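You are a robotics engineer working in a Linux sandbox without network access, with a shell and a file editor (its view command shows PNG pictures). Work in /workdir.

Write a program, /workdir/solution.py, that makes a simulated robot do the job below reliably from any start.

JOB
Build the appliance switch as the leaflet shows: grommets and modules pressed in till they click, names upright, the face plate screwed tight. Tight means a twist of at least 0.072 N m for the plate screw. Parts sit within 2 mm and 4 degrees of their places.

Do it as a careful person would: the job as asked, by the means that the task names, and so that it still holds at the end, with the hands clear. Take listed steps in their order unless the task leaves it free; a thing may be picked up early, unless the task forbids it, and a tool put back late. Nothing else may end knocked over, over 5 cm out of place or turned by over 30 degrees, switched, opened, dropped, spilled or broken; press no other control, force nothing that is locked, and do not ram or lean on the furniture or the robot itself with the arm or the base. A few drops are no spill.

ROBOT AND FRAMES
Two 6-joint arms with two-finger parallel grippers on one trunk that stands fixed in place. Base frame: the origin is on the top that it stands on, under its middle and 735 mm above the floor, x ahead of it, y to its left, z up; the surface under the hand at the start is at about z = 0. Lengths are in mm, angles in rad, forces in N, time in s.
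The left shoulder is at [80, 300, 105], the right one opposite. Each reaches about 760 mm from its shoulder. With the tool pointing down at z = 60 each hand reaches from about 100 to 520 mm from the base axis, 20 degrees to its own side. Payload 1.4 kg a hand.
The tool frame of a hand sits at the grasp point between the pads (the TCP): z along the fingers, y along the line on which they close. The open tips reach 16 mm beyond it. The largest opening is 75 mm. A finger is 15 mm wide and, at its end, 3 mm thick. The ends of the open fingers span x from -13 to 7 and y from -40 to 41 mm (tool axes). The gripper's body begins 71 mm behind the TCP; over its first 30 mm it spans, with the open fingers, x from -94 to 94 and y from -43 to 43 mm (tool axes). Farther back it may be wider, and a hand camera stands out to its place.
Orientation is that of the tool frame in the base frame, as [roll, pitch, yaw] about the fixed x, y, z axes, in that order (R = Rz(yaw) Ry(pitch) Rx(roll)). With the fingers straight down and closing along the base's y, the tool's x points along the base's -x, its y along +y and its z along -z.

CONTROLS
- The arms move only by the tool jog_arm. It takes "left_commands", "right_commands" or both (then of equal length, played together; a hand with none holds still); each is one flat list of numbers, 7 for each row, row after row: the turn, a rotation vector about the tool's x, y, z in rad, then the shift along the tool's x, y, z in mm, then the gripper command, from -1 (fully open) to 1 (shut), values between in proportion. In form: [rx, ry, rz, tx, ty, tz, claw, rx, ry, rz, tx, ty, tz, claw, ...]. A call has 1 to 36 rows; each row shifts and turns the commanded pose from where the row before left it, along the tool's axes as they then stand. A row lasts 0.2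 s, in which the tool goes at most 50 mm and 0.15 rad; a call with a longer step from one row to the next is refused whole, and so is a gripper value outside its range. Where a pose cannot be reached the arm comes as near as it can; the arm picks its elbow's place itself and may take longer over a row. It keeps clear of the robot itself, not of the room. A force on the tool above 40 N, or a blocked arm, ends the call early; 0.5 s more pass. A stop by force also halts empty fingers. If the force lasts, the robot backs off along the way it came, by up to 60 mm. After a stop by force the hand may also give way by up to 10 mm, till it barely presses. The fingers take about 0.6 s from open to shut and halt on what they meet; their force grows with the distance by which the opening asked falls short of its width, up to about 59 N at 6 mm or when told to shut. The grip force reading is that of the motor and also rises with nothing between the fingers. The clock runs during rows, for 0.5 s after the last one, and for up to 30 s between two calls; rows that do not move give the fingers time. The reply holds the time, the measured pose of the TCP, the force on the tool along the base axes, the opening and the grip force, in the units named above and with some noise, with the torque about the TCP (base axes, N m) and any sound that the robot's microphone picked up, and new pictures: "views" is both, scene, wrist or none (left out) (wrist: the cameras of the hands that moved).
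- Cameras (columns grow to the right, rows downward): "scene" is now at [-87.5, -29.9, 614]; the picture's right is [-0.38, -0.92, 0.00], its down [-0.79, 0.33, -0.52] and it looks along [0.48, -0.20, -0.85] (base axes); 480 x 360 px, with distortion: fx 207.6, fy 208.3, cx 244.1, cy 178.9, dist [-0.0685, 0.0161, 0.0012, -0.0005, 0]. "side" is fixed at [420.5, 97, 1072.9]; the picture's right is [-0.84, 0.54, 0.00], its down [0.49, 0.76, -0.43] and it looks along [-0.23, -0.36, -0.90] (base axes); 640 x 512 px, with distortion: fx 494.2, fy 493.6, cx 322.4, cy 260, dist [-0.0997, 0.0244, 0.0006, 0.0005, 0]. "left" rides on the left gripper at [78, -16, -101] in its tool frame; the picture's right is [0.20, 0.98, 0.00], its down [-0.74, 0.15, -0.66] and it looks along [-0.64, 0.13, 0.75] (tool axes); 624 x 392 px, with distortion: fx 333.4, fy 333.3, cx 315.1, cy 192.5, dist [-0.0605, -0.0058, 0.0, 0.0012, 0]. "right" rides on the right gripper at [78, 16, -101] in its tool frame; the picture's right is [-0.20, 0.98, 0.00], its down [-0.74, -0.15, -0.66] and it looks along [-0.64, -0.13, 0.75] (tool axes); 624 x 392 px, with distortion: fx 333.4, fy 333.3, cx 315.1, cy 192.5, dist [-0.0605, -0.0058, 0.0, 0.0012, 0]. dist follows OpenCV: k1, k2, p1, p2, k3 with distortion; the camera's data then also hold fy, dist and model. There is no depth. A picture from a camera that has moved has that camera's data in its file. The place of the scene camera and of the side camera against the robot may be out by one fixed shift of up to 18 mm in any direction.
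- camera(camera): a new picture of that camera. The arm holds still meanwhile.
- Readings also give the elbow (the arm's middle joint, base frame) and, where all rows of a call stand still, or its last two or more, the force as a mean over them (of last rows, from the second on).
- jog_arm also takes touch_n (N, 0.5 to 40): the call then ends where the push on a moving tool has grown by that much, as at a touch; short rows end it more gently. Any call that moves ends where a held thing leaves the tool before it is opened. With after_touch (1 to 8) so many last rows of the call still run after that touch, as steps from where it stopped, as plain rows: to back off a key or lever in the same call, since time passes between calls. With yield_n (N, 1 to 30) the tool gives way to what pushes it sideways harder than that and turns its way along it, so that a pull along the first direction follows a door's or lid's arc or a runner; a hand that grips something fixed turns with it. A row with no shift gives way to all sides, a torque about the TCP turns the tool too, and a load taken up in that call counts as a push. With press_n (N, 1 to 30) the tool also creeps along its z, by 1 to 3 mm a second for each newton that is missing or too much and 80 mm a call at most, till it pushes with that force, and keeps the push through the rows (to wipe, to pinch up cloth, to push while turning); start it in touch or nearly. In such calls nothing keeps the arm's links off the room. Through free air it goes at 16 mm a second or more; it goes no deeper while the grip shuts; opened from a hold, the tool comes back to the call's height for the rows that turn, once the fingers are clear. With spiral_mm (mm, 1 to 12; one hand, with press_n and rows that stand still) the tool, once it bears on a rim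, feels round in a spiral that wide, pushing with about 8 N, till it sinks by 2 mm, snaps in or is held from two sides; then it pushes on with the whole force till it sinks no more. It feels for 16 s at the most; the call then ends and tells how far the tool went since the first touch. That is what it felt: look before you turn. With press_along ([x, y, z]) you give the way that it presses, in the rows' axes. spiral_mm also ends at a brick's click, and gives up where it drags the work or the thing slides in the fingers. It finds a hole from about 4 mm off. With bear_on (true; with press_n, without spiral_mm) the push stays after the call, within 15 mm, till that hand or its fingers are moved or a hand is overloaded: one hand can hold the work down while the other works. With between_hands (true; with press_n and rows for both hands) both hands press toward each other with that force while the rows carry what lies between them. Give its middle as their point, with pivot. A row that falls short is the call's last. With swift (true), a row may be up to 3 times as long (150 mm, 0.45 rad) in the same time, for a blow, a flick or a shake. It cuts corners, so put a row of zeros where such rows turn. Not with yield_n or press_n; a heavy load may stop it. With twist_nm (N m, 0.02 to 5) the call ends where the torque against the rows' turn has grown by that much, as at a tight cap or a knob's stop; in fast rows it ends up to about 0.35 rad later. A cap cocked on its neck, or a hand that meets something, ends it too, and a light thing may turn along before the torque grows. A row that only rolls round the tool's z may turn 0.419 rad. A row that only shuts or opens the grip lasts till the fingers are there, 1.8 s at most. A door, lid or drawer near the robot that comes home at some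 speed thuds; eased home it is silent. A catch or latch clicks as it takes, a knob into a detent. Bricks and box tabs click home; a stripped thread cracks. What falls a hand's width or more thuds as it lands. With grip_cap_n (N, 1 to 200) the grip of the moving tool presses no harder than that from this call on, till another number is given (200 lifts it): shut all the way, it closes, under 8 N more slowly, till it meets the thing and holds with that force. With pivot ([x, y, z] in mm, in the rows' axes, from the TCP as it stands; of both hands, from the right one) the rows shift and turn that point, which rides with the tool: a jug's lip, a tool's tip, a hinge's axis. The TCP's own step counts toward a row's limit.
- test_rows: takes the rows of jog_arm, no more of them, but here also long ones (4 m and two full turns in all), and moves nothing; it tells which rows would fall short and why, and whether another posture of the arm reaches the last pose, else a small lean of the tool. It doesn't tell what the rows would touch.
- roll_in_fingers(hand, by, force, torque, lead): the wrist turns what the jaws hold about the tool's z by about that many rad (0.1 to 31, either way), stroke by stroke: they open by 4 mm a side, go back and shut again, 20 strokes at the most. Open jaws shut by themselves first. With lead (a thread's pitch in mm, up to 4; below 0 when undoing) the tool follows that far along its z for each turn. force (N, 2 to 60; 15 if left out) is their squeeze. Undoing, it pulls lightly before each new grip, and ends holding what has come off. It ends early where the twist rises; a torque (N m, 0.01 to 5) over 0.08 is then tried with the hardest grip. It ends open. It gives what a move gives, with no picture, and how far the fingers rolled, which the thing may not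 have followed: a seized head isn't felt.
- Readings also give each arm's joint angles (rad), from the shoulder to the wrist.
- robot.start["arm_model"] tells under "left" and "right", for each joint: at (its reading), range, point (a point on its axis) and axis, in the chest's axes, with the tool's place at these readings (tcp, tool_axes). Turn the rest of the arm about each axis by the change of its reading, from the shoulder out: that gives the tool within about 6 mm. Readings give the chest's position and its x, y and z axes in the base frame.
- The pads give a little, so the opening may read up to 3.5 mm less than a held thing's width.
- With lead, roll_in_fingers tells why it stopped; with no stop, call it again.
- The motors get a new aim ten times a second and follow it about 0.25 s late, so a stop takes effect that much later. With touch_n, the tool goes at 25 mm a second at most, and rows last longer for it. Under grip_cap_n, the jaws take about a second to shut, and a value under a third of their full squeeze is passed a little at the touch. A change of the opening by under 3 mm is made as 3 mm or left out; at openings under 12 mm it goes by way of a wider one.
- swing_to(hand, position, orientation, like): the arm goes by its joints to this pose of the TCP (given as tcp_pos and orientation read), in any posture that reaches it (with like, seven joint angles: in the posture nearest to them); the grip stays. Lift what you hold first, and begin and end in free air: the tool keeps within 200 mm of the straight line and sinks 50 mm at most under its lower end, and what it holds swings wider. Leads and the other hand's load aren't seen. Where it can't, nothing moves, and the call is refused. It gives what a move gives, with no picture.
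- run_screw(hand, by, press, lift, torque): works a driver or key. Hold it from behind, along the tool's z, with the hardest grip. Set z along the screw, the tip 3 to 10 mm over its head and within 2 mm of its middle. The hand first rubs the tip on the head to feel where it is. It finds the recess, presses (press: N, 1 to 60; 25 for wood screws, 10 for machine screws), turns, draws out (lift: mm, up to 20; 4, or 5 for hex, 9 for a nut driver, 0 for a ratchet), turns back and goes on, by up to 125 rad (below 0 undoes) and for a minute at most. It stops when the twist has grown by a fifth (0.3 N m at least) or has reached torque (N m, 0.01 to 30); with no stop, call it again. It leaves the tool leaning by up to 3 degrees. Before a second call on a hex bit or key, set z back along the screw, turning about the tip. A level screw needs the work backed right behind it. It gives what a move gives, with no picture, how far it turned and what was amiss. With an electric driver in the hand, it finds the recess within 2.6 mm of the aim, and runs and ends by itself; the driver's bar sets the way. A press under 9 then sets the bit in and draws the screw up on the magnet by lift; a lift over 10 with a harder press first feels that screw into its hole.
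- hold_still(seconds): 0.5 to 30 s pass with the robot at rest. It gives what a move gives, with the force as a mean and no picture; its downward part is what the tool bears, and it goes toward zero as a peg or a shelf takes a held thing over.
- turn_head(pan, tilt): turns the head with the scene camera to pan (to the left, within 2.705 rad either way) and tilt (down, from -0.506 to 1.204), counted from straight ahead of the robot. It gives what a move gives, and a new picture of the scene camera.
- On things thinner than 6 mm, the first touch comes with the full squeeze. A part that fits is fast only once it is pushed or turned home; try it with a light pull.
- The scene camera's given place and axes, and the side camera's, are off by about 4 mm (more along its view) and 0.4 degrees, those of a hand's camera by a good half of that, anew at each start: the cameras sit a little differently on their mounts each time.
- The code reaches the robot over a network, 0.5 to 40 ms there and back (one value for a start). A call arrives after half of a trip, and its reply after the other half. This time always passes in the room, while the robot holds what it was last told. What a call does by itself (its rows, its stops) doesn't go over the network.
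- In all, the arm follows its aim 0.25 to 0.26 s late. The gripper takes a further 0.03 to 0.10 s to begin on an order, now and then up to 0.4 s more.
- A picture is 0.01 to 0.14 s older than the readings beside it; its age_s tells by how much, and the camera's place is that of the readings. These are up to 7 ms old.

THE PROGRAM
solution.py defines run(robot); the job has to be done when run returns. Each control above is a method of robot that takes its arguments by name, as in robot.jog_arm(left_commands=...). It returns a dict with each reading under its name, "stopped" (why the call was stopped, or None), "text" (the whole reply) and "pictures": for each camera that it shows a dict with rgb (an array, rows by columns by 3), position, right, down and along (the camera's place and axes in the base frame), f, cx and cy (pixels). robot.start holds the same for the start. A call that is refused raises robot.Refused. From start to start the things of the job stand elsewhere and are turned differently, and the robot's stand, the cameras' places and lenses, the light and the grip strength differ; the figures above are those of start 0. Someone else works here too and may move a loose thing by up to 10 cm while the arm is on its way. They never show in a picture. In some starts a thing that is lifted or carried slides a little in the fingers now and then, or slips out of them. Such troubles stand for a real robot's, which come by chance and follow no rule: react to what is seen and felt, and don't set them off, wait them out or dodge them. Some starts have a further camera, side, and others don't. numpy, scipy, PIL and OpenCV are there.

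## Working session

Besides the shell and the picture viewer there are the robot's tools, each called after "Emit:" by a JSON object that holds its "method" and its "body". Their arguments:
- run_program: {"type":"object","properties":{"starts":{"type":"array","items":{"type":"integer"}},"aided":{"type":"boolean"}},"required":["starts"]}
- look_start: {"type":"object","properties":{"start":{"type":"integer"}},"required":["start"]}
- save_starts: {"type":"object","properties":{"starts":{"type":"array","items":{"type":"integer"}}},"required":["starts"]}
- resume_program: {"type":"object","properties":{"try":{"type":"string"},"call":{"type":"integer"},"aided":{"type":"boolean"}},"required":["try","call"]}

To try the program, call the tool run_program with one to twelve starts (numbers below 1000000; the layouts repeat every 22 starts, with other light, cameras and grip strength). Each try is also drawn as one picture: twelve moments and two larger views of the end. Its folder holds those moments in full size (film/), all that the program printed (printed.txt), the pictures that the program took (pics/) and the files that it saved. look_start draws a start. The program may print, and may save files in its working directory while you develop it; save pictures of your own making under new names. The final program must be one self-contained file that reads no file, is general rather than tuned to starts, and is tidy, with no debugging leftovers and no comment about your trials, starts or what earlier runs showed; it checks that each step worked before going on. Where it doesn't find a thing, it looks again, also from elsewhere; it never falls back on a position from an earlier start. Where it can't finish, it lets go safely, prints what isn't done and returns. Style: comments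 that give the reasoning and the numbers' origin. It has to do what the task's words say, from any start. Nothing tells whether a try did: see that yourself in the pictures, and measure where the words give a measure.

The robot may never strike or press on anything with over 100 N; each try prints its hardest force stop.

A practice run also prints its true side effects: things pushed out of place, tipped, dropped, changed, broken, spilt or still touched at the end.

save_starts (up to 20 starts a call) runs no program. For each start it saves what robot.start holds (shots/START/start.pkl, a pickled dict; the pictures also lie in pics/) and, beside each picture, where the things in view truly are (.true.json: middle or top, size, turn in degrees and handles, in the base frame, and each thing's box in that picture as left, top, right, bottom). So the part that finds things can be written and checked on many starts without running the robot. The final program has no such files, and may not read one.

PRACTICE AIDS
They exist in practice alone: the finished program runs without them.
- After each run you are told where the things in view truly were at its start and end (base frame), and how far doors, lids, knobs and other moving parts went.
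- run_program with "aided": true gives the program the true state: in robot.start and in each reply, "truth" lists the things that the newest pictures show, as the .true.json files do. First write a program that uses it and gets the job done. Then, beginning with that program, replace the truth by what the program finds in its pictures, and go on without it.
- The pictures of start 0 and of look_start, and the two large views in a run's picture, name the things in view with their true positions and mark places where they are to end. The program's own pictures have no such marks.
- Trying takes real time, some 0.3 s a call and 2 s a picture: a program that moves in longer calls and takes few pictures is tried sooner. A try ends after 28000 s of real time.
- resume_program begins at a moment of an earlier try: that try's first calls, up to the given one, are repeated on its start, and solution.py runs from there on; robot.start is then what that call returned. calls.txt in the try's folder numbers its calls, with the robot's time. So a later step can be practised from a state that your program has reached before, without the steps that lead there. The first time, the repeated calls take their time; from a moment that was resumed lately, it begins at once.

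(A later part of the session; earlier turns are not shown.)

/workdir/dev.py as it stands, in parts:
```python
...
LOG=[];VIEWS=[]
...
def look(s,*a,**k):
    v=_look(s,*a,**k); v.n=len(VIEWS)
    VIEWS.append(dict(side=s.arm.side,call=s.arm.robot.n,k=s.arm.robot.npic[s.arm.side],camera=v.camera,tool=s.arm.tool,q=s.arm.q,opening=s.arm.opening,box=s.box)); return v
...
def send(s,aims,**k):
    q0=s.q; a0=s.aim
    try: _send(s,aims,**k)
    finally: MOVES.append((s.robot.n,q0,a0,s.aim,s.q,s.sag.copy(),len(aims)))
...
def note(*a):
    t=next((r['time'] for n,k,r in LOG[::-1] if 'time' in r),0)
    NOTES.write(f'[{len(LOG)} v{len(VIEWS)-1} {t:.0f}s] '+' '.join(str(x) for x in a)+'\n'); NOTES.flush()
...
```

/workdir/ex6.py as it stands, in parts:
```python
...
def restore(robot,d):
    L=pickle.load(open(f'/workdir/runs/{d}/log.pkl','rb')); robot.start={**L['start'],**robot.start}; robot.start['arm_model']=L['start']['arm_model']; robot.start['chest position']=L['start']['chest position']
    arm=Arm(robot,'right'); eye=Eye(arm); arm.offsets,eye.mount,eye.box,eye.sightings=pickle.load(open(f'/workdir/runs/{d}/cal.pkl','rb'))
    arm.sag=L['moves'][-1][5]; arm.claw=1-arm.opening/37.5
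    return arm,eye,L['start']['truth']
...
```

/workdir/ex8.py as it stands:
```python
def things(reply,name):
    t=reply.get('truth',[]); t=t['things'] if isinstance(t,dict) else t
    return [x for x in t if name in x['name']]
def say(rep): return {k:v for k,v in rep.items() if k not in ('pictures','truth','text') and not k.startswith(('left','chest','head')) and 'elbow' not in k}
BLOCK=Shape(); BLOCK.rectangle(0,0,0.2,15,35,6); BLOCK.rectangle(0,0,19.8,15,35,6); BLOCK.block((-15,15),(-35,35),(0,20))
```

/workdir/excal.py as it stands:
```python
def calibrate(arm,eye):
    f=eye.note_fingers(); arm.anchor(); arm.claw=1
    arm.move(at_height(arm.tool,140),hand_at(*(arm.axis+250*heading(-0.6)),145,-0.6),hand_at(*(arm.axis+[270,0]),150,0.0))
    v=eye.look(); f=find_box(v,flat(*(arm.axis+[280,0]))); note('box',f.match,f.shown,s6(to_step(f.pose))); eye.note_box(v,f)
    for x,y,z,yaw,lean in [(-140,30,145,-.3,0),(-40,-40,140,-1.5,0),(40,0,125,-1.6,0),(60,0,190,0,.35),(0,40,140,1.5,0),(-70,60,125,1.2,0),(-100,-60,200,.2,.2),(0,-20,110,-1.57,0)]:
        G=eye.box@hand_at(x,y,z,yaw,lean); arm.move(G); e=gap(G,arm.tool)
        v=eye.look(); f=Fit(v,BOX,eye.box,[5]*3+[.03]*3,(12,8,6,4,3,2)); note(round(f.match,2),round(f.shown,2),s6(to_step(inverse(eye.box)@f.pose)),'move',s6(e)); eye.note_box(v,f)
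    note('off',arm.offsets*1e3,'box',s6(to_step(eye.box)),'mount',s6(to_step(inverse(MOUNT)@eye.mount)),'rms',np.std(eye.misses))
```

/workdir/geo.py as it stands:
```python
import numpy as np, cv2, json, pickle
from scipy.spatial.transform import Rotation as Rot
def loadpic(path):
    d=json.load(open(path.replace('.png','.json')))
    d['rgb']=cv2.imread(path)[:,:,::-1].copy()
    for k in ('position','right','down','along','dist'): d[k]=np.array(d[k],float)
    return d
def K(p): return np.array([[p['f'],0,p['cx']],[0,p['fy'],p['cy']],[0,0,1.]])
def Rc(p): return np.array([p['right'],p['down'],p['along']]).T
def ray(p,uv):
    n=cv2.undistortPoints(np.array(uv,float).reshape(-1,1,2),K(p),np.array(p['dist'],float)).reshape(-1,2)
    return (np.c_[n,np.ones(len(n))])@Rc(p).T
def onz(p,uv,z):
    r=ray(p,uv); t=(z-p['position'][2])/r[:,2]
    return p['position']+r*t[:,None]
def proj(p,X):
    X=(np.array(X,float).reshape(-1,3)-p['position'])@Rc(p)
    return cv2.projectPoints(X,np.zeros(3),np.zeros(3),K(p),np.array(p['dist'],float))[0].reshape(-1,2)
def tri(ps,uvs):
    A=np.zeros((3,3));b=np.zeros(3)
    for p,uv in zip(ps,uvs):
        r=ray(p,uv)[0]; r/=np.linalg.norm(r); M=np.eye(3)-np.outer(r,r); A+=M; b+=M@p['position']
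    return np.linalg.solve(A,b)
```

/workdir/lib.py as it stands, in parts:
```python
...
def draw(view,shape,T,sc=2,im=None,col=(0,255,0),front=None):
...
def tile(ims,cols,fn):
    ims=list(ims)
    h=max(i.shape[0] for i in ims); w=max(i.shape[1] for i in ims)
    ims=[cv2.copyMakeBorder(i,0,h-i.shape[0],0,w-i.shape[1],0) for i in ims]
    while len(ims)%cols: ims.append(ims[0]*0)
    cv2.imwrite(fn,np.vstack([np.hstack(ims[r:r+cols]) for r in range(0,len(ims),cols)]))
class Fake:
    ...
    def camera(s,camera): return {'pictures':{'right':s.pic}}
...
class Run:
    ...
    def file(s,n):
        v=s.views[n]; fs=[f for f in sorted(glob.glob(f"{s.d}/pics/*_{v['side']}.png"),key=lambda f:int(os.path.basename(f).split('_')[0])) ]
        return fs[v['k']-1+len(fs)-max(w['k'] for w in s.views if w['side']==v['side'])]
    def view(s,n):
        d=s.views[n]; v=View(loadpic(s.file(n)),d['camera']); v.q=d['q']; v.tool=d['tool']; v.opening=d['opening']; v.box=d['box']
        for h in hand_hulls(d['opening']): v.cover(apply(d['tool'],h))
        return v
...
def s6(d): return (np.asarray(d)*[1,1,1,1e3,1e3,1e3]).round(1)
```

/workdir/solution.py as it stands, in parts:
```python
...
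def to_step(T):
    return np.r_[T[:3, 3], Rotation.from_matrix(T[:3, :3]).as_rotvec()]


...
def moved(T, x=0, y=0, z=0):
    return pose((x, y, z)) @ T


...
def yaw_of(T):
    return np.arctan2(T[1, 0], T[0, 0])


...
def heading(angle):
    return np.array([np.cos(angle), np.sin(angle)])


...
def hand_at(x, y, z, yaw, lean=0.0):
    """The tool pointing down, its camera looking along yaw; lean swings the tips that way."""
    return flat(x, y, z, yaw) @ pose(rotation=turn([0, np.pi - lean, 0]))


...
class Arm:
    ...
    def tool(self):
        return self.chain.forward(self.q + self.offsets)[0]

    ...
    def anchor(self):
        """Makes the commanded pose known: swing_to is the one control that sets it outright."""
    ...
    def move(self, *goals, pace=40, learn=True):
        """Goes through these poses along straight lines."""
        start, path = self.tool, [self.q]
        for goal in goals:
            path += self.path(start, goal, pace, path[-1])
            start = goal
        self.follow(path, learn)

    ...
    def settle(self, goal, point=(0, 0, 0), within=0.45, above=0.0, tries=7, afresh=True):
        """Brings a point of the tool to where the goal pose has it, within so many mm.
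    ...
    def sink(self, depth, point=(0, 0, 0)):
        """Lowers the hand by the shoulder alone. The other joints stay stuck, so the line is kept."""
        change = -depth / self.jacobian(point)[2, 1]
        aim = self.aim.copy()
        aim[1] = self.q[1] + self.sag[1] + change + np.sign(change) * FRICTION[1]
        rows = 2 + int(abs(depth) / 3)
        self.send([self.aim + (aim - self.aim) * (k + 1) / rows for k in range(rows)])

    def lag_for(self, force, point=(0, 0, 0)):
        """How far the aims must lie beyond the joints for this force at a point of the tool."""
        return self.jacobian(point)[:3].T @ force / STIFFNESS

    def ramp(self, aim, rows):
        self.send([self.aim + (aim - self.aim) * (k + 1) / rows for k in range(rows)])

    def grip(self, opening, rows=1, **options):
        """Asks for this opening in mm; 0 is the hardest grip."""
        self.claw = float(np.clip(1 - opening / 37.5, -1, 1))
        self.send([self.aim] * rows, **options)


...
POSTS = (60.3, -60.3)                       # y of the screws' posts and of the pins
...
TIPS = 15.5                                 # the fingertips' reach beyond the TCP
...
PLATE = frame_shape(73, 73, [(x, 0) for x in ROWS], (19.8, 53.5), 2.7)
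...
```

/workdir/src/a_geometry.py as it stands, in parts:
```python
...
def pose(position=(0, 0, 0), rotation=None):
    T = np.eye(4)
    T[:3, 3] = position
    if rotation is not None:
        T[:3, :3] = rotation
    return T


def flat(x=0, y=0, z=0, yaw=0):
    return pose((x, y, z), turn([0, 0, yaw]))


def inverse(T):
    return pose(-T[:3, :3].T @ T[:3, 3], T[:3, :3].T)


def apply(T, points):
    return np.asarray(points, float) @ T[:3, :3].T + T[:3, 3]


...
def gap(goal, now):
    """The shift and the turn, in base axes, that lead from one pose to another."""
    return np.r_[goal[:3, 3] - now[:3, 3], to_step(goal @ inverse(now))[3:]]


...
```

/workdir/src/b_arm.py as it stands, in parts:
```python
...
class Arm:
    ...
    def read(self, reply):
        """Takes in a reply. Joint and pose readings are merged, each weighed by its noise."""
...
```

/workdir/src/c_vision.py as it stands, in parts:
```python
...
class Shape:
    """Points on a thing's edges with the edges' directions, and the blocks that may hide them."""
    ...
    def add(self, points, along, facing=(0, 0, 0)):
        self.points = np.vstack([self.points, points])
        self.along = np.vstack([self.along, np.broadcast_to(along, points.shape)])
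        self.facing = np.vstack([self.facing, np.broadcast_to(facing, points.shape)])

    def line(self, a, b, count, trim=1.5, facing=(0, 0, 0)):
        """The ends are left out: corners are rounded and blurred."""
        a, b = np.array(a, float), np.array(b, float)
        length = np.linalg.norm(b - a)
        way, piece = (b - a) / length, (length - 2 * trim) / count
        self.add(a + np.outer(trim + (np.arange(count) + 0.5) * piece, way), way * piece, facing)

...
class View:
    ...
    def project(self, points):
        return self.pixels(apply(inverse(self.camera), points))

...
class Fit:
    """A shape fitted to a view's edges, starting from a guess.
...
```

Emit:
{"method": "resume_program", "body": {"try": "016_start2", "call": 427, "aided": true}}

```text
start 2: the program ran to its end; ended at 724 s after 18 calls; force stops 0; side effects: gs screw1 is still touched; picture: runs/018_start2/film.png
truly, at the start (base frame, mm): grid yoke middle [231.0, -61.0, 22.0], turned -95.0 degrees; grid yoke middle [309.0, -68.0, 22.0], turned -95.0 degrees; face plate middle [435.0, -80.0, 22.0], turned -95.0 degrees; cable grommet middle [355.0, -454.0, 8.0], turned -118.0 degrees; cable grommet middle [367.0, -529.0, 8.0], turned -89.0 degrees; oven switch module middle [299.0, -499.0, 17.0], turned -99.0 degrees; hob switch module middle [178.0, -482.0, 17.0], turned -104.0 degrees; hood switch module middle [368.0, -639.0, 17.0], turned -69.0 degrees; boiling tap switch module middle [192.0, -431.0, 17.0], turned -118.0 degrees; fridge switch module middle [193.0, -596.0, 17.0], turned -104.0 degrees; freezer switch module middle [259.0, -594.0, 17.0], turned -90.0 degrees; dishwasher switch module middle [237.0, -515.0, 17.0], turned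 -95.0 degrees; wine cooler switch module middle [297.0, -453.0, 17.0], turned -85.0 degrees; leg socket middle [356.0, 243.0, 28.0], turned -90.0 degrees; levelling foot middle [465.0, 243.0, 21.0], turned -90.0 degrees; socket block middle [310.0, 243.0, 9.0], turned -90.0 degrees
truly, at the end (base frame, mm): grid yoke middle [387.0, -295.0, 52.0], turned -90.0 degrees; grid yoke middle [323.0, -295.0, 52.0], turned -90.0 degrees; face plate middle [356.0, -294.0, 64.0], turned -90.0 degrees; oven switch module middle [387.0, -254.0, 56.0], turned -90.0 degrees; hob switch module middle [388.0, -281.0, 56.0], turned -90.0 degrees; hood switch module middle [387.0, -308.0, 56.0], turned -89.0 degrees; boiling tap switch module middle [388.0, -335.0, 56.0], turned -90.0 degrees; fridge switch module middle [324.0, -254.0, 56.0], turned -91.0 degrees; freezer switch module middle [324.0, -281.0, 56.0], turned -91.0 degrees; dishwasher switch module middle [324.0, -308.0, 56.0], turned -90.0 degrees; wine cooler switch module middle [324.0, -335.0, 56.0], turned -90.0 degrees; plate screw middle [356.0, -353.0, 87.0], turned -87.0 degrees; plate screw middle [488.0, -492.0, 21.0], turned -84.0 degrees; leg socket middle [356.0, 243.0, 28.0], turned -90.0 degrees; switch back box middle [355.0, -295.0, 31.0], turned -90.0 degrees; levelling foot middle [465.0, 243.0, 21.0], turned -90.0 degrees
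truly, parts that move: electric cross screwdriver shaft turns from 0 (shut) to 360 (open) degrees: -104.1 at the start, -104.1 to -104.1 on the way, -104.1 at the end
```

```bash
cd /workdir; cat runs/018_start2/notes.txt | cut -c1-430; python3 - <<'E'
from lib import *
r=Run('018'); n=len(r.views)
tile([cv2.resize(cv2.imread(r.file(k))[60:230,200:390],None,fx=2.3,fy=2.3,interpolation=cv2.INTER_CUBIC) for k in range(n)],4,'v/a.png')
E
```

```text
[3 v0 708s] 1.0 [ 0.9 -0.7 -0.4 -1.2 -4.   1.8]
[5 v1 709s] 0.98 [-0.5 -0.1  0.3 -3.2 -6.6 -2.1]
[7 v1 715s] True [-0.9  0.2 -8.3  6.9 14.5 -1.9]
[9 v2 716s] [-0.5  0.6 -2.4  3.1  3.8 -0.6]
[11 v3 718s] {'stopped': None, 'time': 717.5, 'right_tcp_pos': [477.6, -459.4, 47.1], 'right_orientation': [-3.098, 0.452, 3.098], 'right_ft_force': [-2.4, 2.0, 1.1], 'right_mean force': [-3.57, 1.36, 0.52], 'right_torque': [-0.01, 0.05, -0.01], 'right_opening': 7.8, 'right_grip_force': 38.3, 'right_joint angles': [-0.374, 0.457, 0.0, 1.592, 0.649, 1.471, -0.297], "right joints allow a turn about the tool's z of": [2.443, -1.7
[13 v4 720s] [ -3.    2.2 -14.8  13.8  33.3   0.8] 7.8
```

View /workdir/v/a.png

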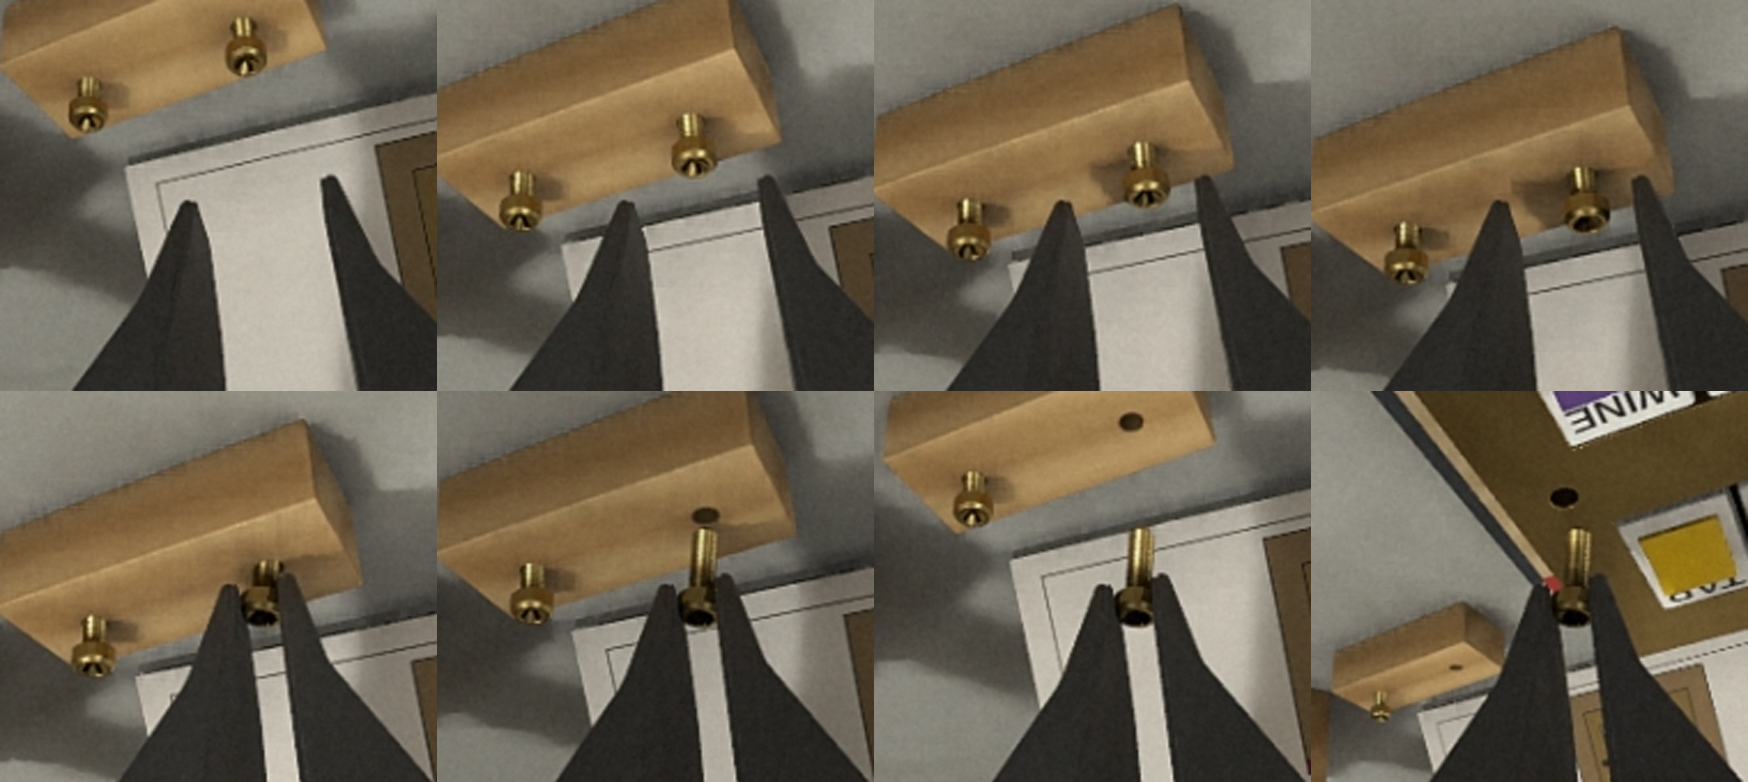

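```bash
cd /workdir && cat > t6.py <<'E'
from lib import *
exec(open('ex8.py').read())
r=Run('018'); off,mount,box,S=pickle.load(open('runs/014_start2/cal.pkl','rb'))
def mk(d):
    s=Shape()
    for side in (-1,1):
        s.line((0,side*d['r'],d['lo']),(0,side*d['r'],d['hb']-4),5,.5)
        s.line((0,side*d['R'],d['hb']),(0,side*d['R'],d['hs']),2,.3)
    def arc(z,R,sg,n):
        a=np.linspace(-1.2,1.2,n); o=np.c_[sg*np.cos(a),np.sin(a),0*a]; s.add(o*R+[0,0,z],np.cross([0,0,.3*R],o))
    arc(d['lo'],d['r'],-1,5); arc(d['hb'],d['R'],-1,7); arc(d['ht'],d['Rt'],1,7)
    return s
def toward(T,v):
    e=apply(inverse(T),v.camera[:3,3]); return T@flat(yaw=np.arctan2(-e[1],-e[0]))
d=dict(r=2.5,R=4.5,lo=0,hb=16,hs=18.5,ht=20,Rt=3.5)
ims=[]
for n in (1,2,3):
    v=r.view(n); B=Fit(v,BLOCK,flat(472,-470,0,.12),[4,4,1.5,.005,.005,.1],(10,6,4,3,2)).pose
    for y in (20,-20):
        T=toward(B@pose((0,y,11)),v); im=draw(v,mk({**d,'lo':9}),T,12); c=v.project(apply(T,[0,0,15]))*12; ims.append(cv2.getRectSubPix(im,(400,520),(round(c[0]),round(c[1]))))
for n in (6,7):
    v=r.view(n); v.free[:]=1; T=toward(pose(apply(v.tool,[0,0,14])-[0,0,17.5]),v); f=Fit(v,mk(d),T,[2,2,1.5,.03,.05,.001],(10,6,4,3,2)); print(f.match,s6(gap(f.pose,T)),f.pose[:3,3]+10*f.pose[:3,2])
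    im=draw(v,mk(d),f.pose,10); c=v.project(apply(f.pose,[0,0,10]))*10; ims.append(cv2.getRectSubPix(im,(400,520),(round(c[0]),round(c[1]))))
tile(ims,4,'v/a.png')
E
python3 t6.py
```

```text
0.696969696969697 [  2.3   0.6  -0.5  53.2 -56.5  -0. ] [ 472.81 -450.67   59.82]
0.8181818181818182 [  2.6   0.5  -0.6  58.2 -59.4   0.1] [ 345.53 -351.37   85.2 ]
```

View /workdir/v/a.png

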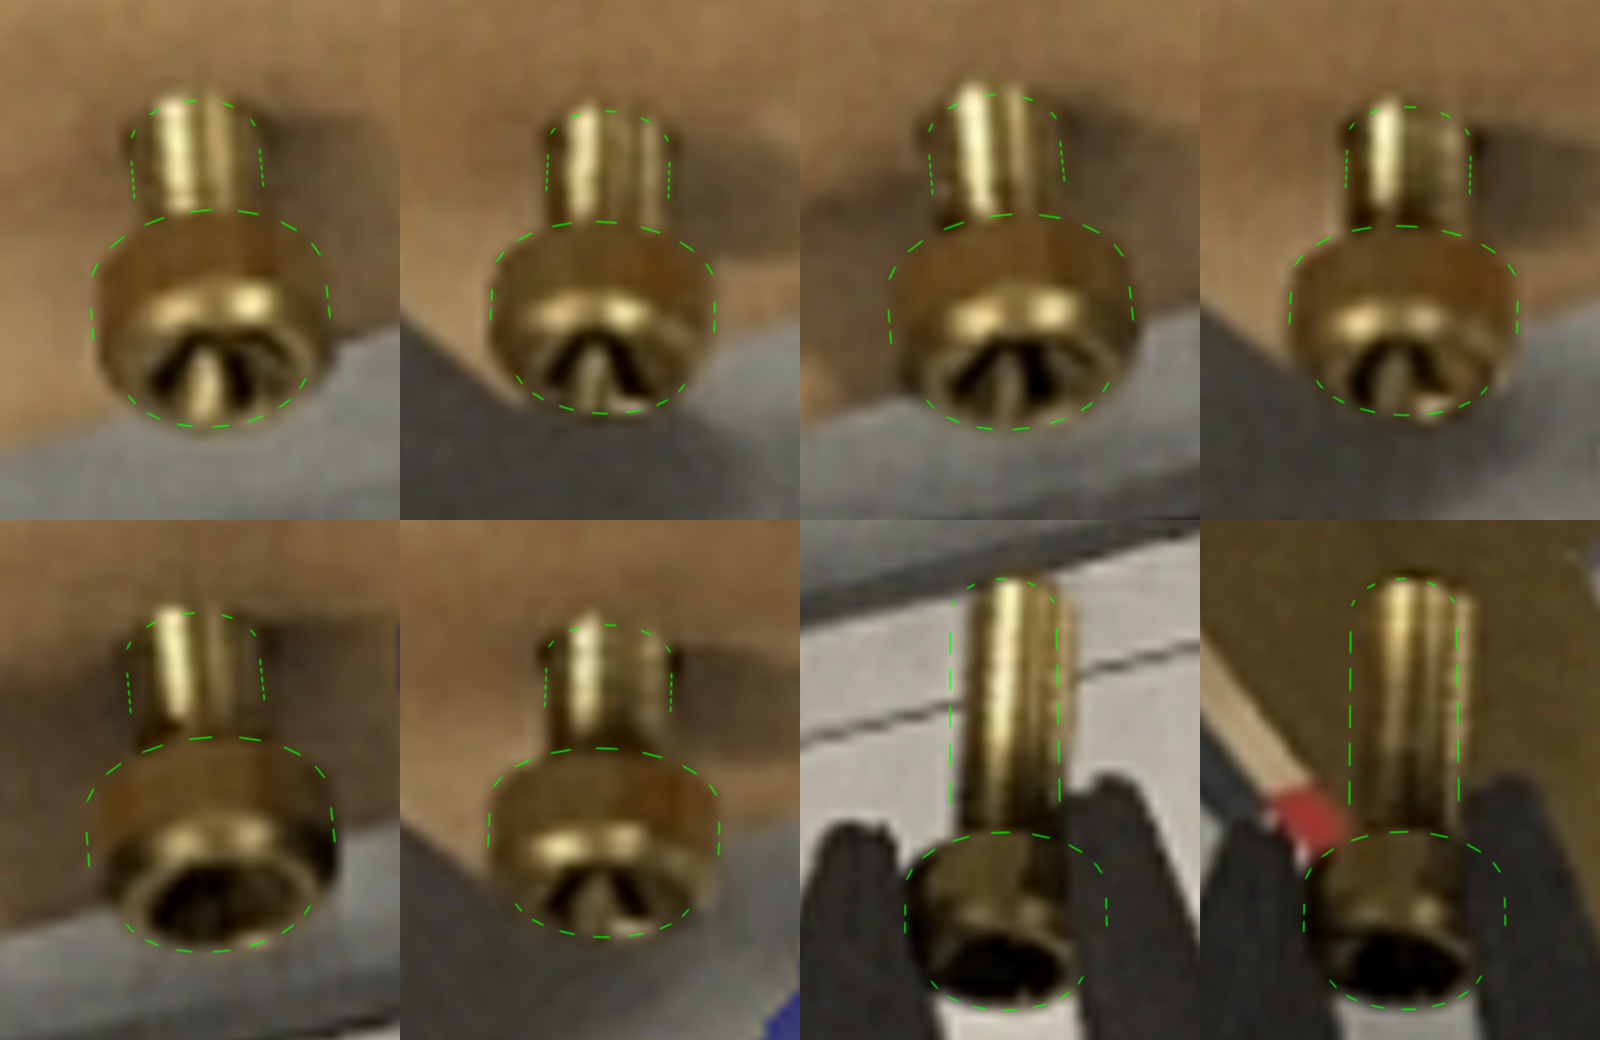

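```bash
cd /workdir && python3 - <<'E'
from lib import *
exec(open('ex8.py').read())
r=Run('018'); v=r.view(4); B=Fit(v,BLOCK,flat(472,-470,0,.12),[4,4,1.5,.005,.005,.1],(10,6,4,3,2)).pose
T=flat(*apply(B,[0,20,11])); held=inverse(v.tool)@T; print(s6(to_step(held)),apply(held,[0,0,18])); pickle.dump(held,open('held.pkl','wb'))
v=r.view(7); print((v.tool@held)[:3,3]+[0,0,10])
E
tail -1 runs/018_start2/calls.txt
cat > ex9.py <<'E'
def run(robot):
    arm,eye,truth=restore(robot,'014_start2'); arm.claw=1; arm.anchor()
    held=pickle.load(open('/workdir/held.pkl','rb')); held[1,3]-=apply(held,[0,0,18])[1]; foot=held[:3,3]
    arm.grip(0,grip_cap_n=200); yaw=yaw_of(arm.tool@held)
    for k in range(3):
        v=eye.look(); P=Fit(v,PLATE,eye.box@pose((0,0,60)),[1.5]*3+[.006]*3); note('plate',P.match,P.shown,s6(gap(P.pose,eye.box@pose((0,0,60)))))
        H=flat(*apply(P.pose,[0,POSTS[1],8]),yaw); G=H@inverse(held); n=robot.n
        ok=arm.settle(G,foot,above=5,within=.3,afresh=k==0); note('settle',ok,robot.n-n)
        if robot.n==n: break
    def where(): return s6(gap(arm.tool@held,H)),arm.reply['right_ft_force'],arm.heard
    arm.sink((arm.tool@held)[2,3]-H[2,3]+3,foot); note('sunk',*where()); eye.look()
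    if (arm.tool@held)[2,3]>H[2,3]-2:
        q=arm.q+arm.sag+arm.lag_for([0,0,-3],foot)
        arm.send([q+arm.lag_for(np.r_[heading(a*np.pi/3)*(1+a/9),0],foot) for a in range(18)]+[q]); note(' wiggled',*where()); eye.look()
    if (arm.tool@held)[2,3]>H[2,3]-2: return
    arm.move(moved(G,z=-8),pace=6,learn=False); note('down',*where()); eye.look()
    arm.ramp(arm.q+arm.sag+arm.lag_for([0,0,-4],foot),3); note('push',*where()); arm.ramp(arm.q+arm.sag,3)
    arm.grip(20); arm.move(moved(arm.tool,z=15),pace=10); eye.look()
    G=flat(*H[:2,3],H[2,3]+8+TIPS-1,0)@hand_at(0,0,0,-.2); arm.move(moved(G,z=15)); eye.look()
    arm.settle(G,(0,0,TIPS),above=8); arm.sink(arm.tool[2,3]-G[2,3]); note('regrip',s6(gap(G,arm.tool))); eye.look()
    rep=robot.roll_in_fingers(hand='right',by=6.3,lead=1.0,force=15); note(rep['text']); arm.read(rep); note(s6(gap(G,arm.tool))); eye.look(); note(things(LOG[-1][2],'plate screw'))
E
cat src/*.py excal.py ex6.py ex8.py ex9.py dev.py > solution.py
```

```text
[    7.      1.7    29.3  -106.9 -2736.3    25.5] [-0.03  1.68 12.7 ]
[ 343.42 -349.51   86.54]
445 724.4 s camera
```

Emit:
{"method": "resume_program", "body": {"try": "018_start2", "call": 445, "aided": true}}

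```text
start 2: the program ran to its end; ended at 815 s after 32 calls; force stops 0; side effects: none; picture: runs/019_start2/film.png
truly, at the start (base frame, mm): grid yoke middle [231.0, -61.0, 22.0], turned -95.0 degrees; grid yoke middle [309.0, -68.0, 22.0], turned -95.0 degrees; face plate middle [435.0, -80.0, 22.0], turned -95.0 degrees; cable grommet middle [355.0, -454.0, 8.0], turned -118.0 degrees; cable grommet middle [367.0, -529.0, 8.0], turned -89.0 degrees; oven switch module middle [299.0, -499.0, 17.0], turned -99.0 degrees; hob switch module middle [178.0, -482.0, 17.0], turned -104.0 degrees; hood switch module middle [368.0, -639.0, 17.0], turned -69.0 degrees; boiling tap switch module middle [192.0, -431.0, 17.0], turned -118.0 degrees; fridge switch module middle [193.0, -596.0, 17.0], turned -104.0 degrees; freezer switch module middle [259.0, -594.0, 17.0], turned -90.0 degrees; dishwasher switch module middle [237.0, -515.0, 17.0], turned -95.0 degrees; wine cooler switch module middle [297.0, -453.0, 17.0], turned -85.0 degrees; leg socket middle [356.0, 243.0, 28.0], turned -90.0 degrees; levelling foot middle [465.0, 243.0, 21.0], turned -90.0 degrees; socket block middle [310.0, 243.0, 9.0], turned -90.0 degrees
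truly, at the end (base frame, mm): grid yoke middle [385.0, -295.0, 52.0], turned -91.0 degrees; grid yoke middle [321.0, -295.0, 52.0], turned -91.0 degrees; face plate middle [353.0, -294.0, 64.0], turned -91.0 degrees; oven switch module middle [386.0, -255.0, 56.0], turned -91.0 degrees; hob switch module middle [385.0, -282.0, 56.0], turned -91.0 degrees; hood switch module middle [385.0, -309.0, 56.0], turned -90.0 degrees; boiling tap switch module middle [385.0, -336.0, 56.0], turned -91.0 degrees; fridge switch module middle [322.0, -254.0, 56.0], turned -91.0 degrees; freezer switch module middle [321.0, -281.0, 56.0], turned -91.0 degrees; dishwasher switch module middle [321.0, -308.0, 56.0], turned -91.0 degrees; wine cooler switch module middle [321.0, -335.0, 56.0], turned -91.0 degrees; plate screw middle [353.0, -355.0, 67.0], turned 174.0 degrees; switch back box middle [353.0, -295.0, 31.0], turned -90.0 degrees; leg socket middle [356.0, 243.0, 28.0], turned -90.0 degrees; levelling foot middle [465.0, 243.0, 21.0], turned -90.0 degrees; socket block middle [310.0, 243.0, 9.0], turned -90.0 degrees
```

```bash
cd /workdir; cat > sh.py <<'E'
import sys
from lib import *
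r=Run(sys.argv[1]); n=len(r.views); ks=[int(k) for k in sys.argv[2:]] or list(range(n))[-8:]
tile([cv2.putText(cv2.resize(cv2.imread(r.file(k))[70:220,220:370],None,fx=2.4,fy=2.4,interpolation=cv2.INTER_CUBIC),str(k),(5,25),0,.8,(0,0,255),2) for k in ks],4,'v/a.png')
E
cat runs/019_start2/notes.txt | cut -c1-530 | grep -v "^left\|^chest"; python3 sh.py 019
```

```text
[3 v0 726s] plate 0.8125 0.6611570247933884 [ 0.2  0.4  0.1 -1.  -3.1 -1.2]
[6 v0 734s] settle True 3
[7 v1 734s] plate 0.8136645962732919 0.6652892561983471 [-0.  -0.3  0.1 -3.1 -5.5 -4.9]
[8 v1 737s] settle True 1
[9 v2 737s] plate 0.80625 0.6611570247933884 [ 0.1  0.3  0.  -1.  -5.6 -3. ]
[11 v2 742s] settle True 2
[12 v2 744s] sunk [-0.3  0.2 -1.4 -0.2  7.5 -0.1] [-3.6, 0.1, 1.0] 
[14 v3 748s]  wiggled [-2.6 -0.3 -5.  -2.8 20.2 -0.1] [-1.5, -0.8, 0.1] 
[16 v4 749s] down [-1.1 -0.6 -9.3 -1.4  2.8 -1.6] [3.8, -0.4, 2.1] 
[18 v5 750s] push [ -1.8  -0.9 -11.   -2.3   7.8  -1.9] [1.0, 0.4, 2.0] 
[29 v7 768s] regrip [-0.1  0.8  0.3  2.7  0.7  2.6]
[31 v8 815s] time: 814.9
right_tcp_pos: [355.6, -375.6, 86.6]
right_orientation: [3.091, -0.009, 0.718]
right_ft_force: [1.6, -0.7, 0.7]
right_mean force: [1.09, -1.09, 1.24]
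right_torque: [-0.04, 0.02, -0.01]
right_opening: 0.0
right_grip_force: 2.7
right_joint angles: [-0.37, 0.009, 0.0, 1.974, 1.11, 1.587, 2.054]
right_elbow: [80.9, -308.1, 369.1]
head pan, tilt: [-0.593, 0.84]
fingers rolled: 1.78
strokes: 4
stopped: the grip shut on nothing
[31 v8 815s] [  -0.8   17.8    8.7    8.7   -1.9 2247.5]
[32 v9 815s] [{'name': 'plate screw', 'centre': [353.0, -355.0, 67.0], 'size': [9.0, 9.0, 20.0], 'yaw': 174.0, 'tilt': 0, 'foot_top_z': [57.0, 77.0]}]
```

View /workdir/v/a.png

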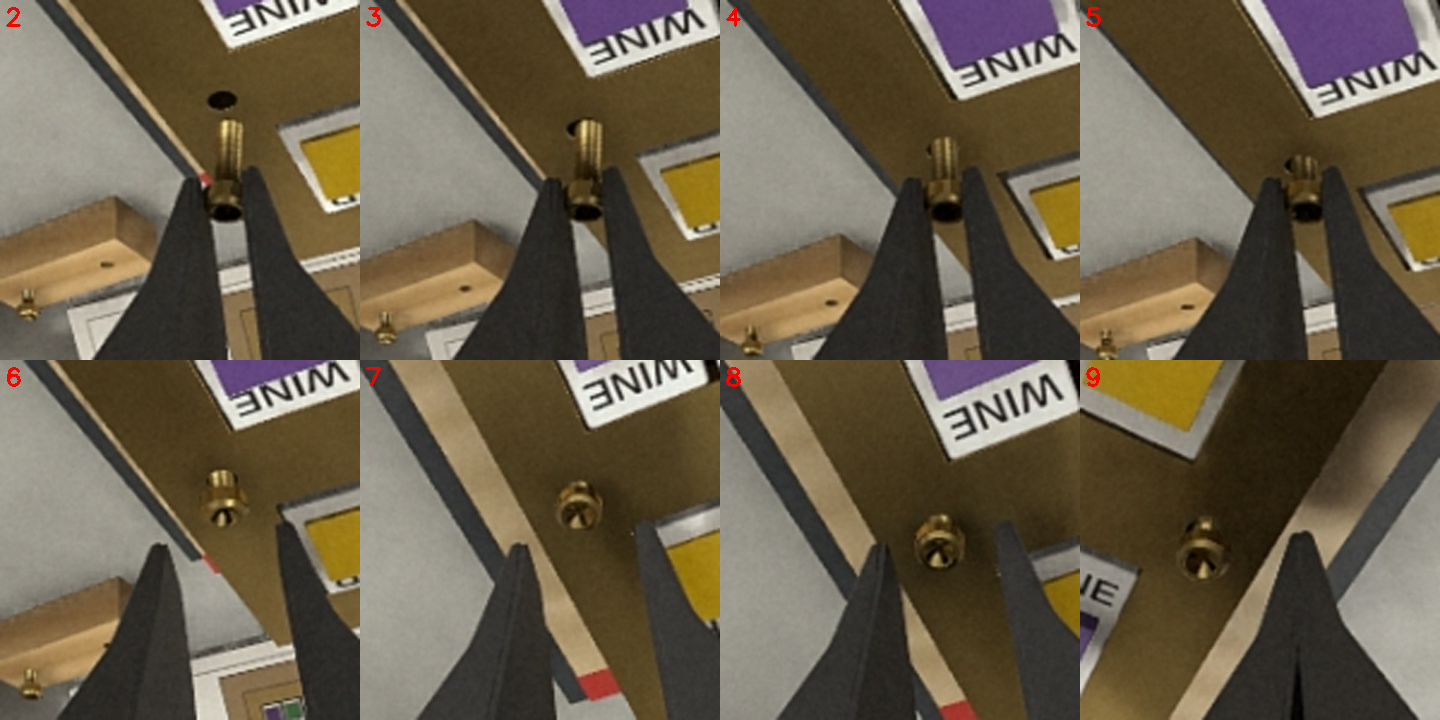

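```bash
cd /workdir && grep -n -E "roll_in" runs/019_start2/calls.txt; cat > ex9.py <<'E'
def run(robot):
    arm,eye,truth=restore(robot,'014_start2'); arm.sag=pickle.load(open('/workdir/runs/019_start2/log.pkl','rb'))['moves'][-1][5]; arm.claw=1-17/37.5; arm.anchor()
    v=eye.look(); P=Fit(v,PLATE,eye.box@pose((0,0,60)),[1.5]*3+[.006]*3); H=apply(P.pose,[0,POSTS[1],8])
    at=lambda yaw,up:hand_at(*H[:2],H[2]+TIPS+up,yaw)
    def tq(): return arm.reply['right_torque'][2],round((arm.aim-arm.q)[5]*1e3,1)
    for k in range(9):
        up=max(1.,3-k*.4)
        arm.move(at(1.2,up+1)); arm.sink(arm.tool[2,3]-at(0,up)[2,3]); e0=gap(at(1.2,up),arm.tool)[:3].round(1)
        arm.grip(0,grip_cap_n=15); g=(arm.opening,arm.reply['right_grip_force']); out=[]
        for yaw in (-.2,-1.7):
            arm.move(at(yaw,up-.2),learn=False); out+=[gap(at(yaw,up),arm.tool)[:3].round(1),tq()]
        o=arm.opening; arm.grip(17); eye.look(); t=things(LOG[-1][2],'plate screw'); t=[(x['centre'],x['yaw']) for x in t if x['centre'][2]>40]
        note(k,e0,g,*out,o,t,arm.heard)
E
cat src/*.py excal.py ex6.py ex8.py ex9.py dev.py > solution.py
```

```text
476:476 814.9 s roll_in_fingers
```

Emit:
{"method": "resume_program", "body": {"try": "019_start2", "call": 475, "aided": true}}

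```text
start 2: the program ran to its end; ended at 943 s after 69 calls; force stops 0; side effects: none; picture: runs/020_start2/film.png
truly, at the start (base frame, mm): grid yoke middle [231.0, -61.0, 22.0], turned -95.0 degrees; grid yoke middle [309.0, -68.0, 22.0], turned -95.0 degrees; face plate middle [435.0, -80.0, 22.0], turned -95.0 degrees; cable grommet middle [355.0, -454.0, 8.0], turned -118.0 degrees; cable grommet middle [367.0, -529.0, 8.0], turned -89.0 degrees; oven switch module middle [299.0, -499.0, 17.0], turned -99.0 degrees; hob switch module middle [178.0, -482.0, 17.0], turned -104.0 degrees; hood switch module middle [368.0, -639.0, 17.0], turned -69.0 degrees; boiling tap switch module middle [192.0, -431.0, 17.0], turned -118.0 degrees; fridge switch module middle [193.0, -596.0, 17.0], turned -104.0 degrees; freezer switch module middle [259.0, -594.0, 17.0], turned -90.0 degrees; dishwasher switch module middle [237.0, -515.0, 17.0], turned -95.0 degrees; wine cooler switch module middle [297.0, -453.0, 17.0], turned -85.0 degrees; leg socket middle [356.0, 243.0, 28.0], turned -90.0 degrees; levelling foot middle [465.0, 243.0, 21.0], turned -90.0 degrees; socket block middle [310.0, 243.0, 9.0], turned -90.0 degrees
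truly, at the end (base frame, mm): grid yoke middle [387.0, -295.0, 52.0], turned -90.0 degrees; grid yoke middle [323.0, -294.0, 52.0], turned -90.0 degrees; face plate middle [356.0, -294.0, 64.0], turned -90.0 degrees; oven switch module middle [387.0, -254.0, 56.0], turned -90.0 degrees; hob switch module middle [387.0, -281.0, 56.0], turned -90.0 degrees; hood switch module middle [387.0, -308.0, 56.0], turned -90.0 degrees; boiling tap switch module middle [387.0, -335.0, 56.0], turned -90.0 degrees; fridge switch module middle [323.0, -254.0, 56.0], turned -91.0 degrees; freezer switch module middle [323.0, -281.0, 56.0], turned -91.0 degrees; dishwasher switch module middle [323.0, -308.0, 56.0], turned -91.0 degrees; wine cooler switch module middle [323.0, -335.0, 56.0], turned -90.0 degrees; plate screw middle [354.0, -355.0, 64.0], turned -85.0 degrees; plate screw middle [488.0, -492.0, 21.0], turned -84.0 degrees; switch back box middle [355.0, -295.0, 31.0], turned -90.0 degrees; leg socket middle [356.0, 243.0, 28.0], turned -90.0 degrees; levelling foot middle [465.0, 243.0, 21.0], turned -90.0 degrees
```

```bash
cd /workdir; cat runs/020_start2/notes.txt | cut -c1-330 | sed 's/np.float64//g'; python3 sh.py 020
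```

```text
[9 v1 784s] 0 [-0.   1.   0.9] (8.1, 14.8) [1.3 0.1 0.7] (0.02, (12.6)) [-0.6 -1.1  1.2] (0.08, (10.6)) 8.3 [([355.0, -355.0, 66.0], 112.0)] 
[16 v2 804s] 1 [-0.3  0.8  1.7] (8.3, 11.6) [1.4 0.2 1.4] (0.06, (9.5)) [-0.6 -1.2  1.5] (0.06, (12.7)) 8.3 [([355.0, -355.0, 66.0], -46.0)] 
[23 v3 823s] 2 [ 0.2 -0.1  1.5] (8.3, 10.3) [1.4 0.1 1.3] (0.05, (5.0)) [-0.4 -0.8  1.4] (0.05, (10.4)) 8.3 [([355.0, -355.0, 66.0], 157.0)] 
[31 v4 843s] 3 [-0.8  0.2  0.5] (7.8, 41.5) [1.1 0.4 0.8] (0.01, (7.5)) [-0.6 -1.1  0.8] (0.04, (11.6)) 7.8 [([355.0, -355.0, 65.0], -3.0)] 
[38 v5 863s] 4 [1.2 0.2 2.3] (8.3, 14.1) [ 1.2 -0.1  2. ] (0.02, (8.1)) [-0.3 -1.   2.2] (0.07, (7.4)) 8.1 [([355.0, -355.0, 65.0], -164.0)] 
[46 v6 883s] 5 [ 0.4 -0.3  0.2] (8.3, 11.4) [1.1 0.3 0.3] (0.09, (11.8)) [-0.4 -0.5  0.4] (0.06, (10.3)) 8.3 [([355.0, -355.0, 65.0], 39.0)] 
[53 v7 902s] 6 [1.3 0.3 2.1] (8.3, 9.5) [ 2.  -0.   2.3] (0.07, (6.5)) [-0.4 -1.1  2. ] (0.09, (14.7)) 8.3 [([355.0, -355.0, 64.0], -116.0)] 
[61 v8 923s] 7 [ 1.8 -0.4 -0.4] (7.7, 40.5) [ 1.   0.  -0.4] (0.07, (10.1)) [-0.2 -0.7 -0.4] (0.05, (9.5)) 7.6 [([354.0, -355.0, 64.0], 80.0)] 
[69 v9 943s] 8 [-0.1  0.1  0.5] (7.6, 37.3) [1.3 0.2 0.1] (0.02, (6.0)) [-0.2 -0.9  0.1] (0.08, (9.2)) 7.6 [([354.0, -355.0, 64.0], -85.0)] 
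```

View /workdir/v/a.png

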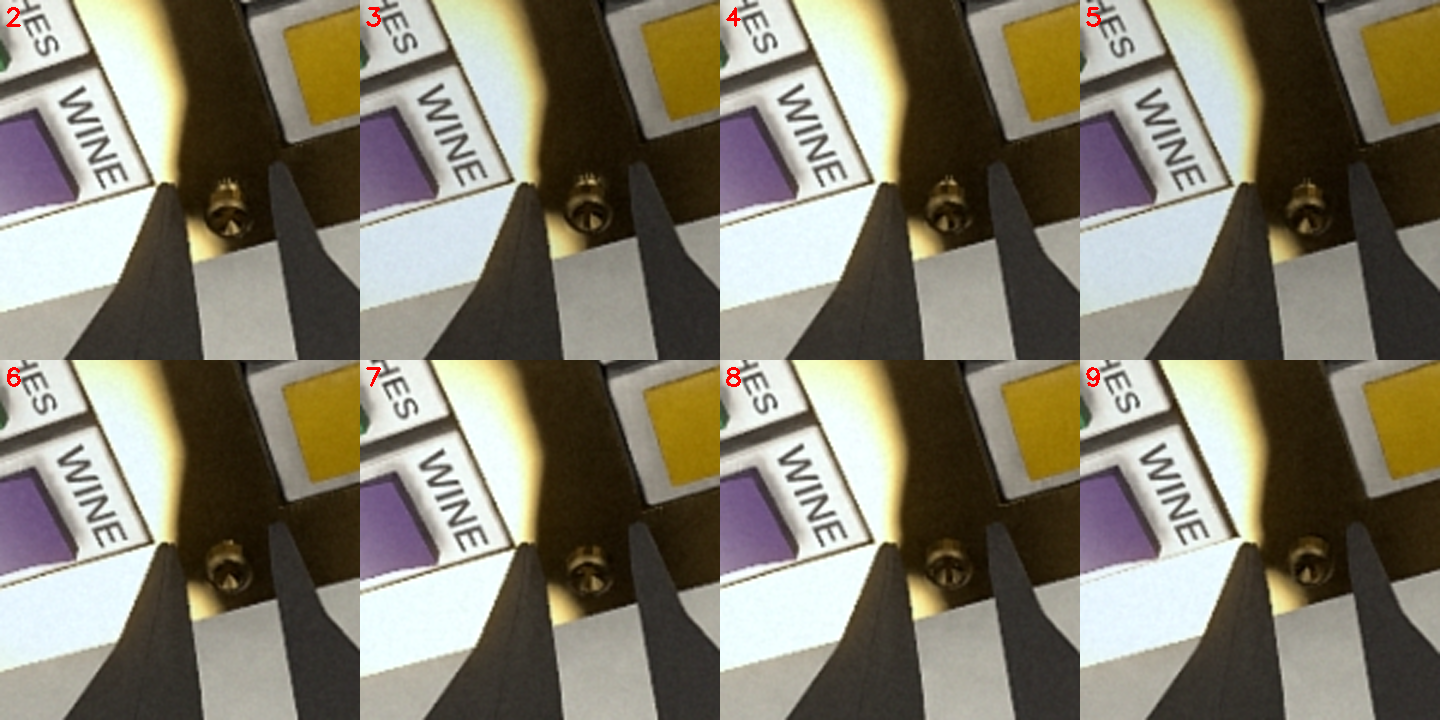

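```bash
cd /workdir && tail -1 runs/020_start2/calls.txt; cat > ex9.py <<'E'
def run(robot):
    arm,eye,truth=restore(robot,'014_start2'); arm.sag=pickle.load(open('/workdir/runs/020_start2/log.pkl','rb'))['moves'][-1][5]; arm.claw=1-17/37.5; arm.anchor()
    H=apply(eye.box,[0.5,POSTS[1]+.3,68]); 
    at=lambda yaw,up:hand_at(*H[:2],H[2]+TIPS+up,yaw)
    def tq(): return f"{arm.reply['right_torque'][2]:.2f}/{(arm.aim-arm.q)[5]*1e3:.0f}"
    last=-85; caps=[12,20,30,45,200]
    for k in range(12):
        up=.8
        arm.move(at(1.2,up+1.5)); arm.sink(arm.tool[2,3]-at(0,up)[2,3]); e0=gap(at(1.2,up),arm.tool)[:3].round(1)
        for _ in range(3):
            arm.grip(0,grip_cap_n=caps[0]); g=(arm.opening,arm.reply['right_grip_force'])
            if g[1]<caps[0]+8: break
            note('  regrip',g); arm.grip(17)
        out=[]
        for yaw in (.7,.2,-.3,-.8,-1.3,-1.7):
            arm.move(at(yaw,up-.2),learn=False); out+=[tq()]
        o=arm.opening; arm.grip(17); eye.look(); t=things(LOG[-1][2],'plate screw'); t=[(x['centre'],x['yaw']) for x in t if x['centre'][2]>40]
        d=(last-t[0][1])%360; last=t[0][1]
        note(k,caps[0],e0,g,*out,o,t,d,arm.heard)
        if d<60 or d>300: caps.pop(0)
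        if not caps or arm.heard: break
E
cat src/*.py excal.py ex6.py ex8.py ex9.py dev.py > solution.py
```

```text
544 943.0 s camera
```

Emit:
{"method": "resume_program", "body": {"try": "020_start2", "call": 544, "aided": true}}

```text
start 2: the program ran to its end; ended at 1186 s after 121 calls; force stops 0; side effects: none; picture: runs/021_start2/film.png
truly, at the start (base frame, mm): grid yoke middle [231.0, -61.0, 22.0], turned -95.0 degrees; grid yoke middle [309.0, -68.0, 22.0], turned -95.0 degrees; face plate middle [435.0, -80.0, 22.0], turned -95.0 degrees; cable grommet middle [355.0, -454.0, 8.0], turned -118.0 degrees; cable grommet middle [367.0, -529.0, 8.0], turned -89.0 degrees; oven switch module middle [299.0, -499.0, 17.0], turned -99.0 degrees; hob switch module middle [178.0, -482.0, 17.0], turned -104.0 degrees; hood switch module middle [368.0, -639.0, 17.0], turned -69.0 degrees; boiling tap switch module middle [192.0, -431.0, 17.0], turned -118.0 degrees; fridge switch module middle [193.0, -596.0, 17.0], turned -104.0 degrees; freezer switch module middle [259.0, -594.0, 17.0], turned -90.0 degrees; dishwasher switch module middle [237.0, -515.0, 17.0], turned -95.0 degrees; wine cooler switch module middle [297.0, -453.0, 17.0], turned -85.0 degrees; leg socket middle [356.0, 243.0, 28.0], turned -90.0 degrees; levelling foot middle [465.0, 243.0, 21.0], turned -90.0 degrees; socket block middle [310.0, 243.0, 9.0], turned -90.0 degrees
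truly, at the end (base frame, mm): grid yoke middle [387.0, -295.0, 52.0], turned -90.0 degrees; grid yoke middle [323.0, -294.0, 52.0], turned -90.0 degrees; face plate middle [356.0, -294.0, 64.0], turned -90.0 degrees; oven switch module middle [387.0, -254.0, 56.0], turned -90.0 degrees; hob switch module middle [387.0, -281.0, 56.0], turned -90.0 degrees; hood switch module middle [387.0, -308.0, 56.0], turned -90.0 degrees; boiling tap switch module middle [387.0, -335.0, 56.0], turned -90.0 degrees; fridge switch module middle [323.0, -254.0, 56.0], turned -91.0 degrees; freezer switch module middle [323.0, -281.0, 56.0], turned -91.0 degrees; dishwasher switch module middle [323.0, -308.0, 56.0], turned -91.0 degrees; wine cooler switch module middle [323.0, -335.0, 56.0], turned -90.0 degrees; plate screw middle [354.0, -355.0, 62.0], turned -107.0 degrees; plate screw middle [488.0, -492.0, 21.0], turned -84.0 degrees; switch back box middle [355.0, -295.0, 31.0], turned -90.0 degrees; leg socket middle [356.0, 243.0, 28.0], turned -90.0 degrees; levelling foot middle [465.0, 243.0, 21.0], turned -90.0 degrees
```

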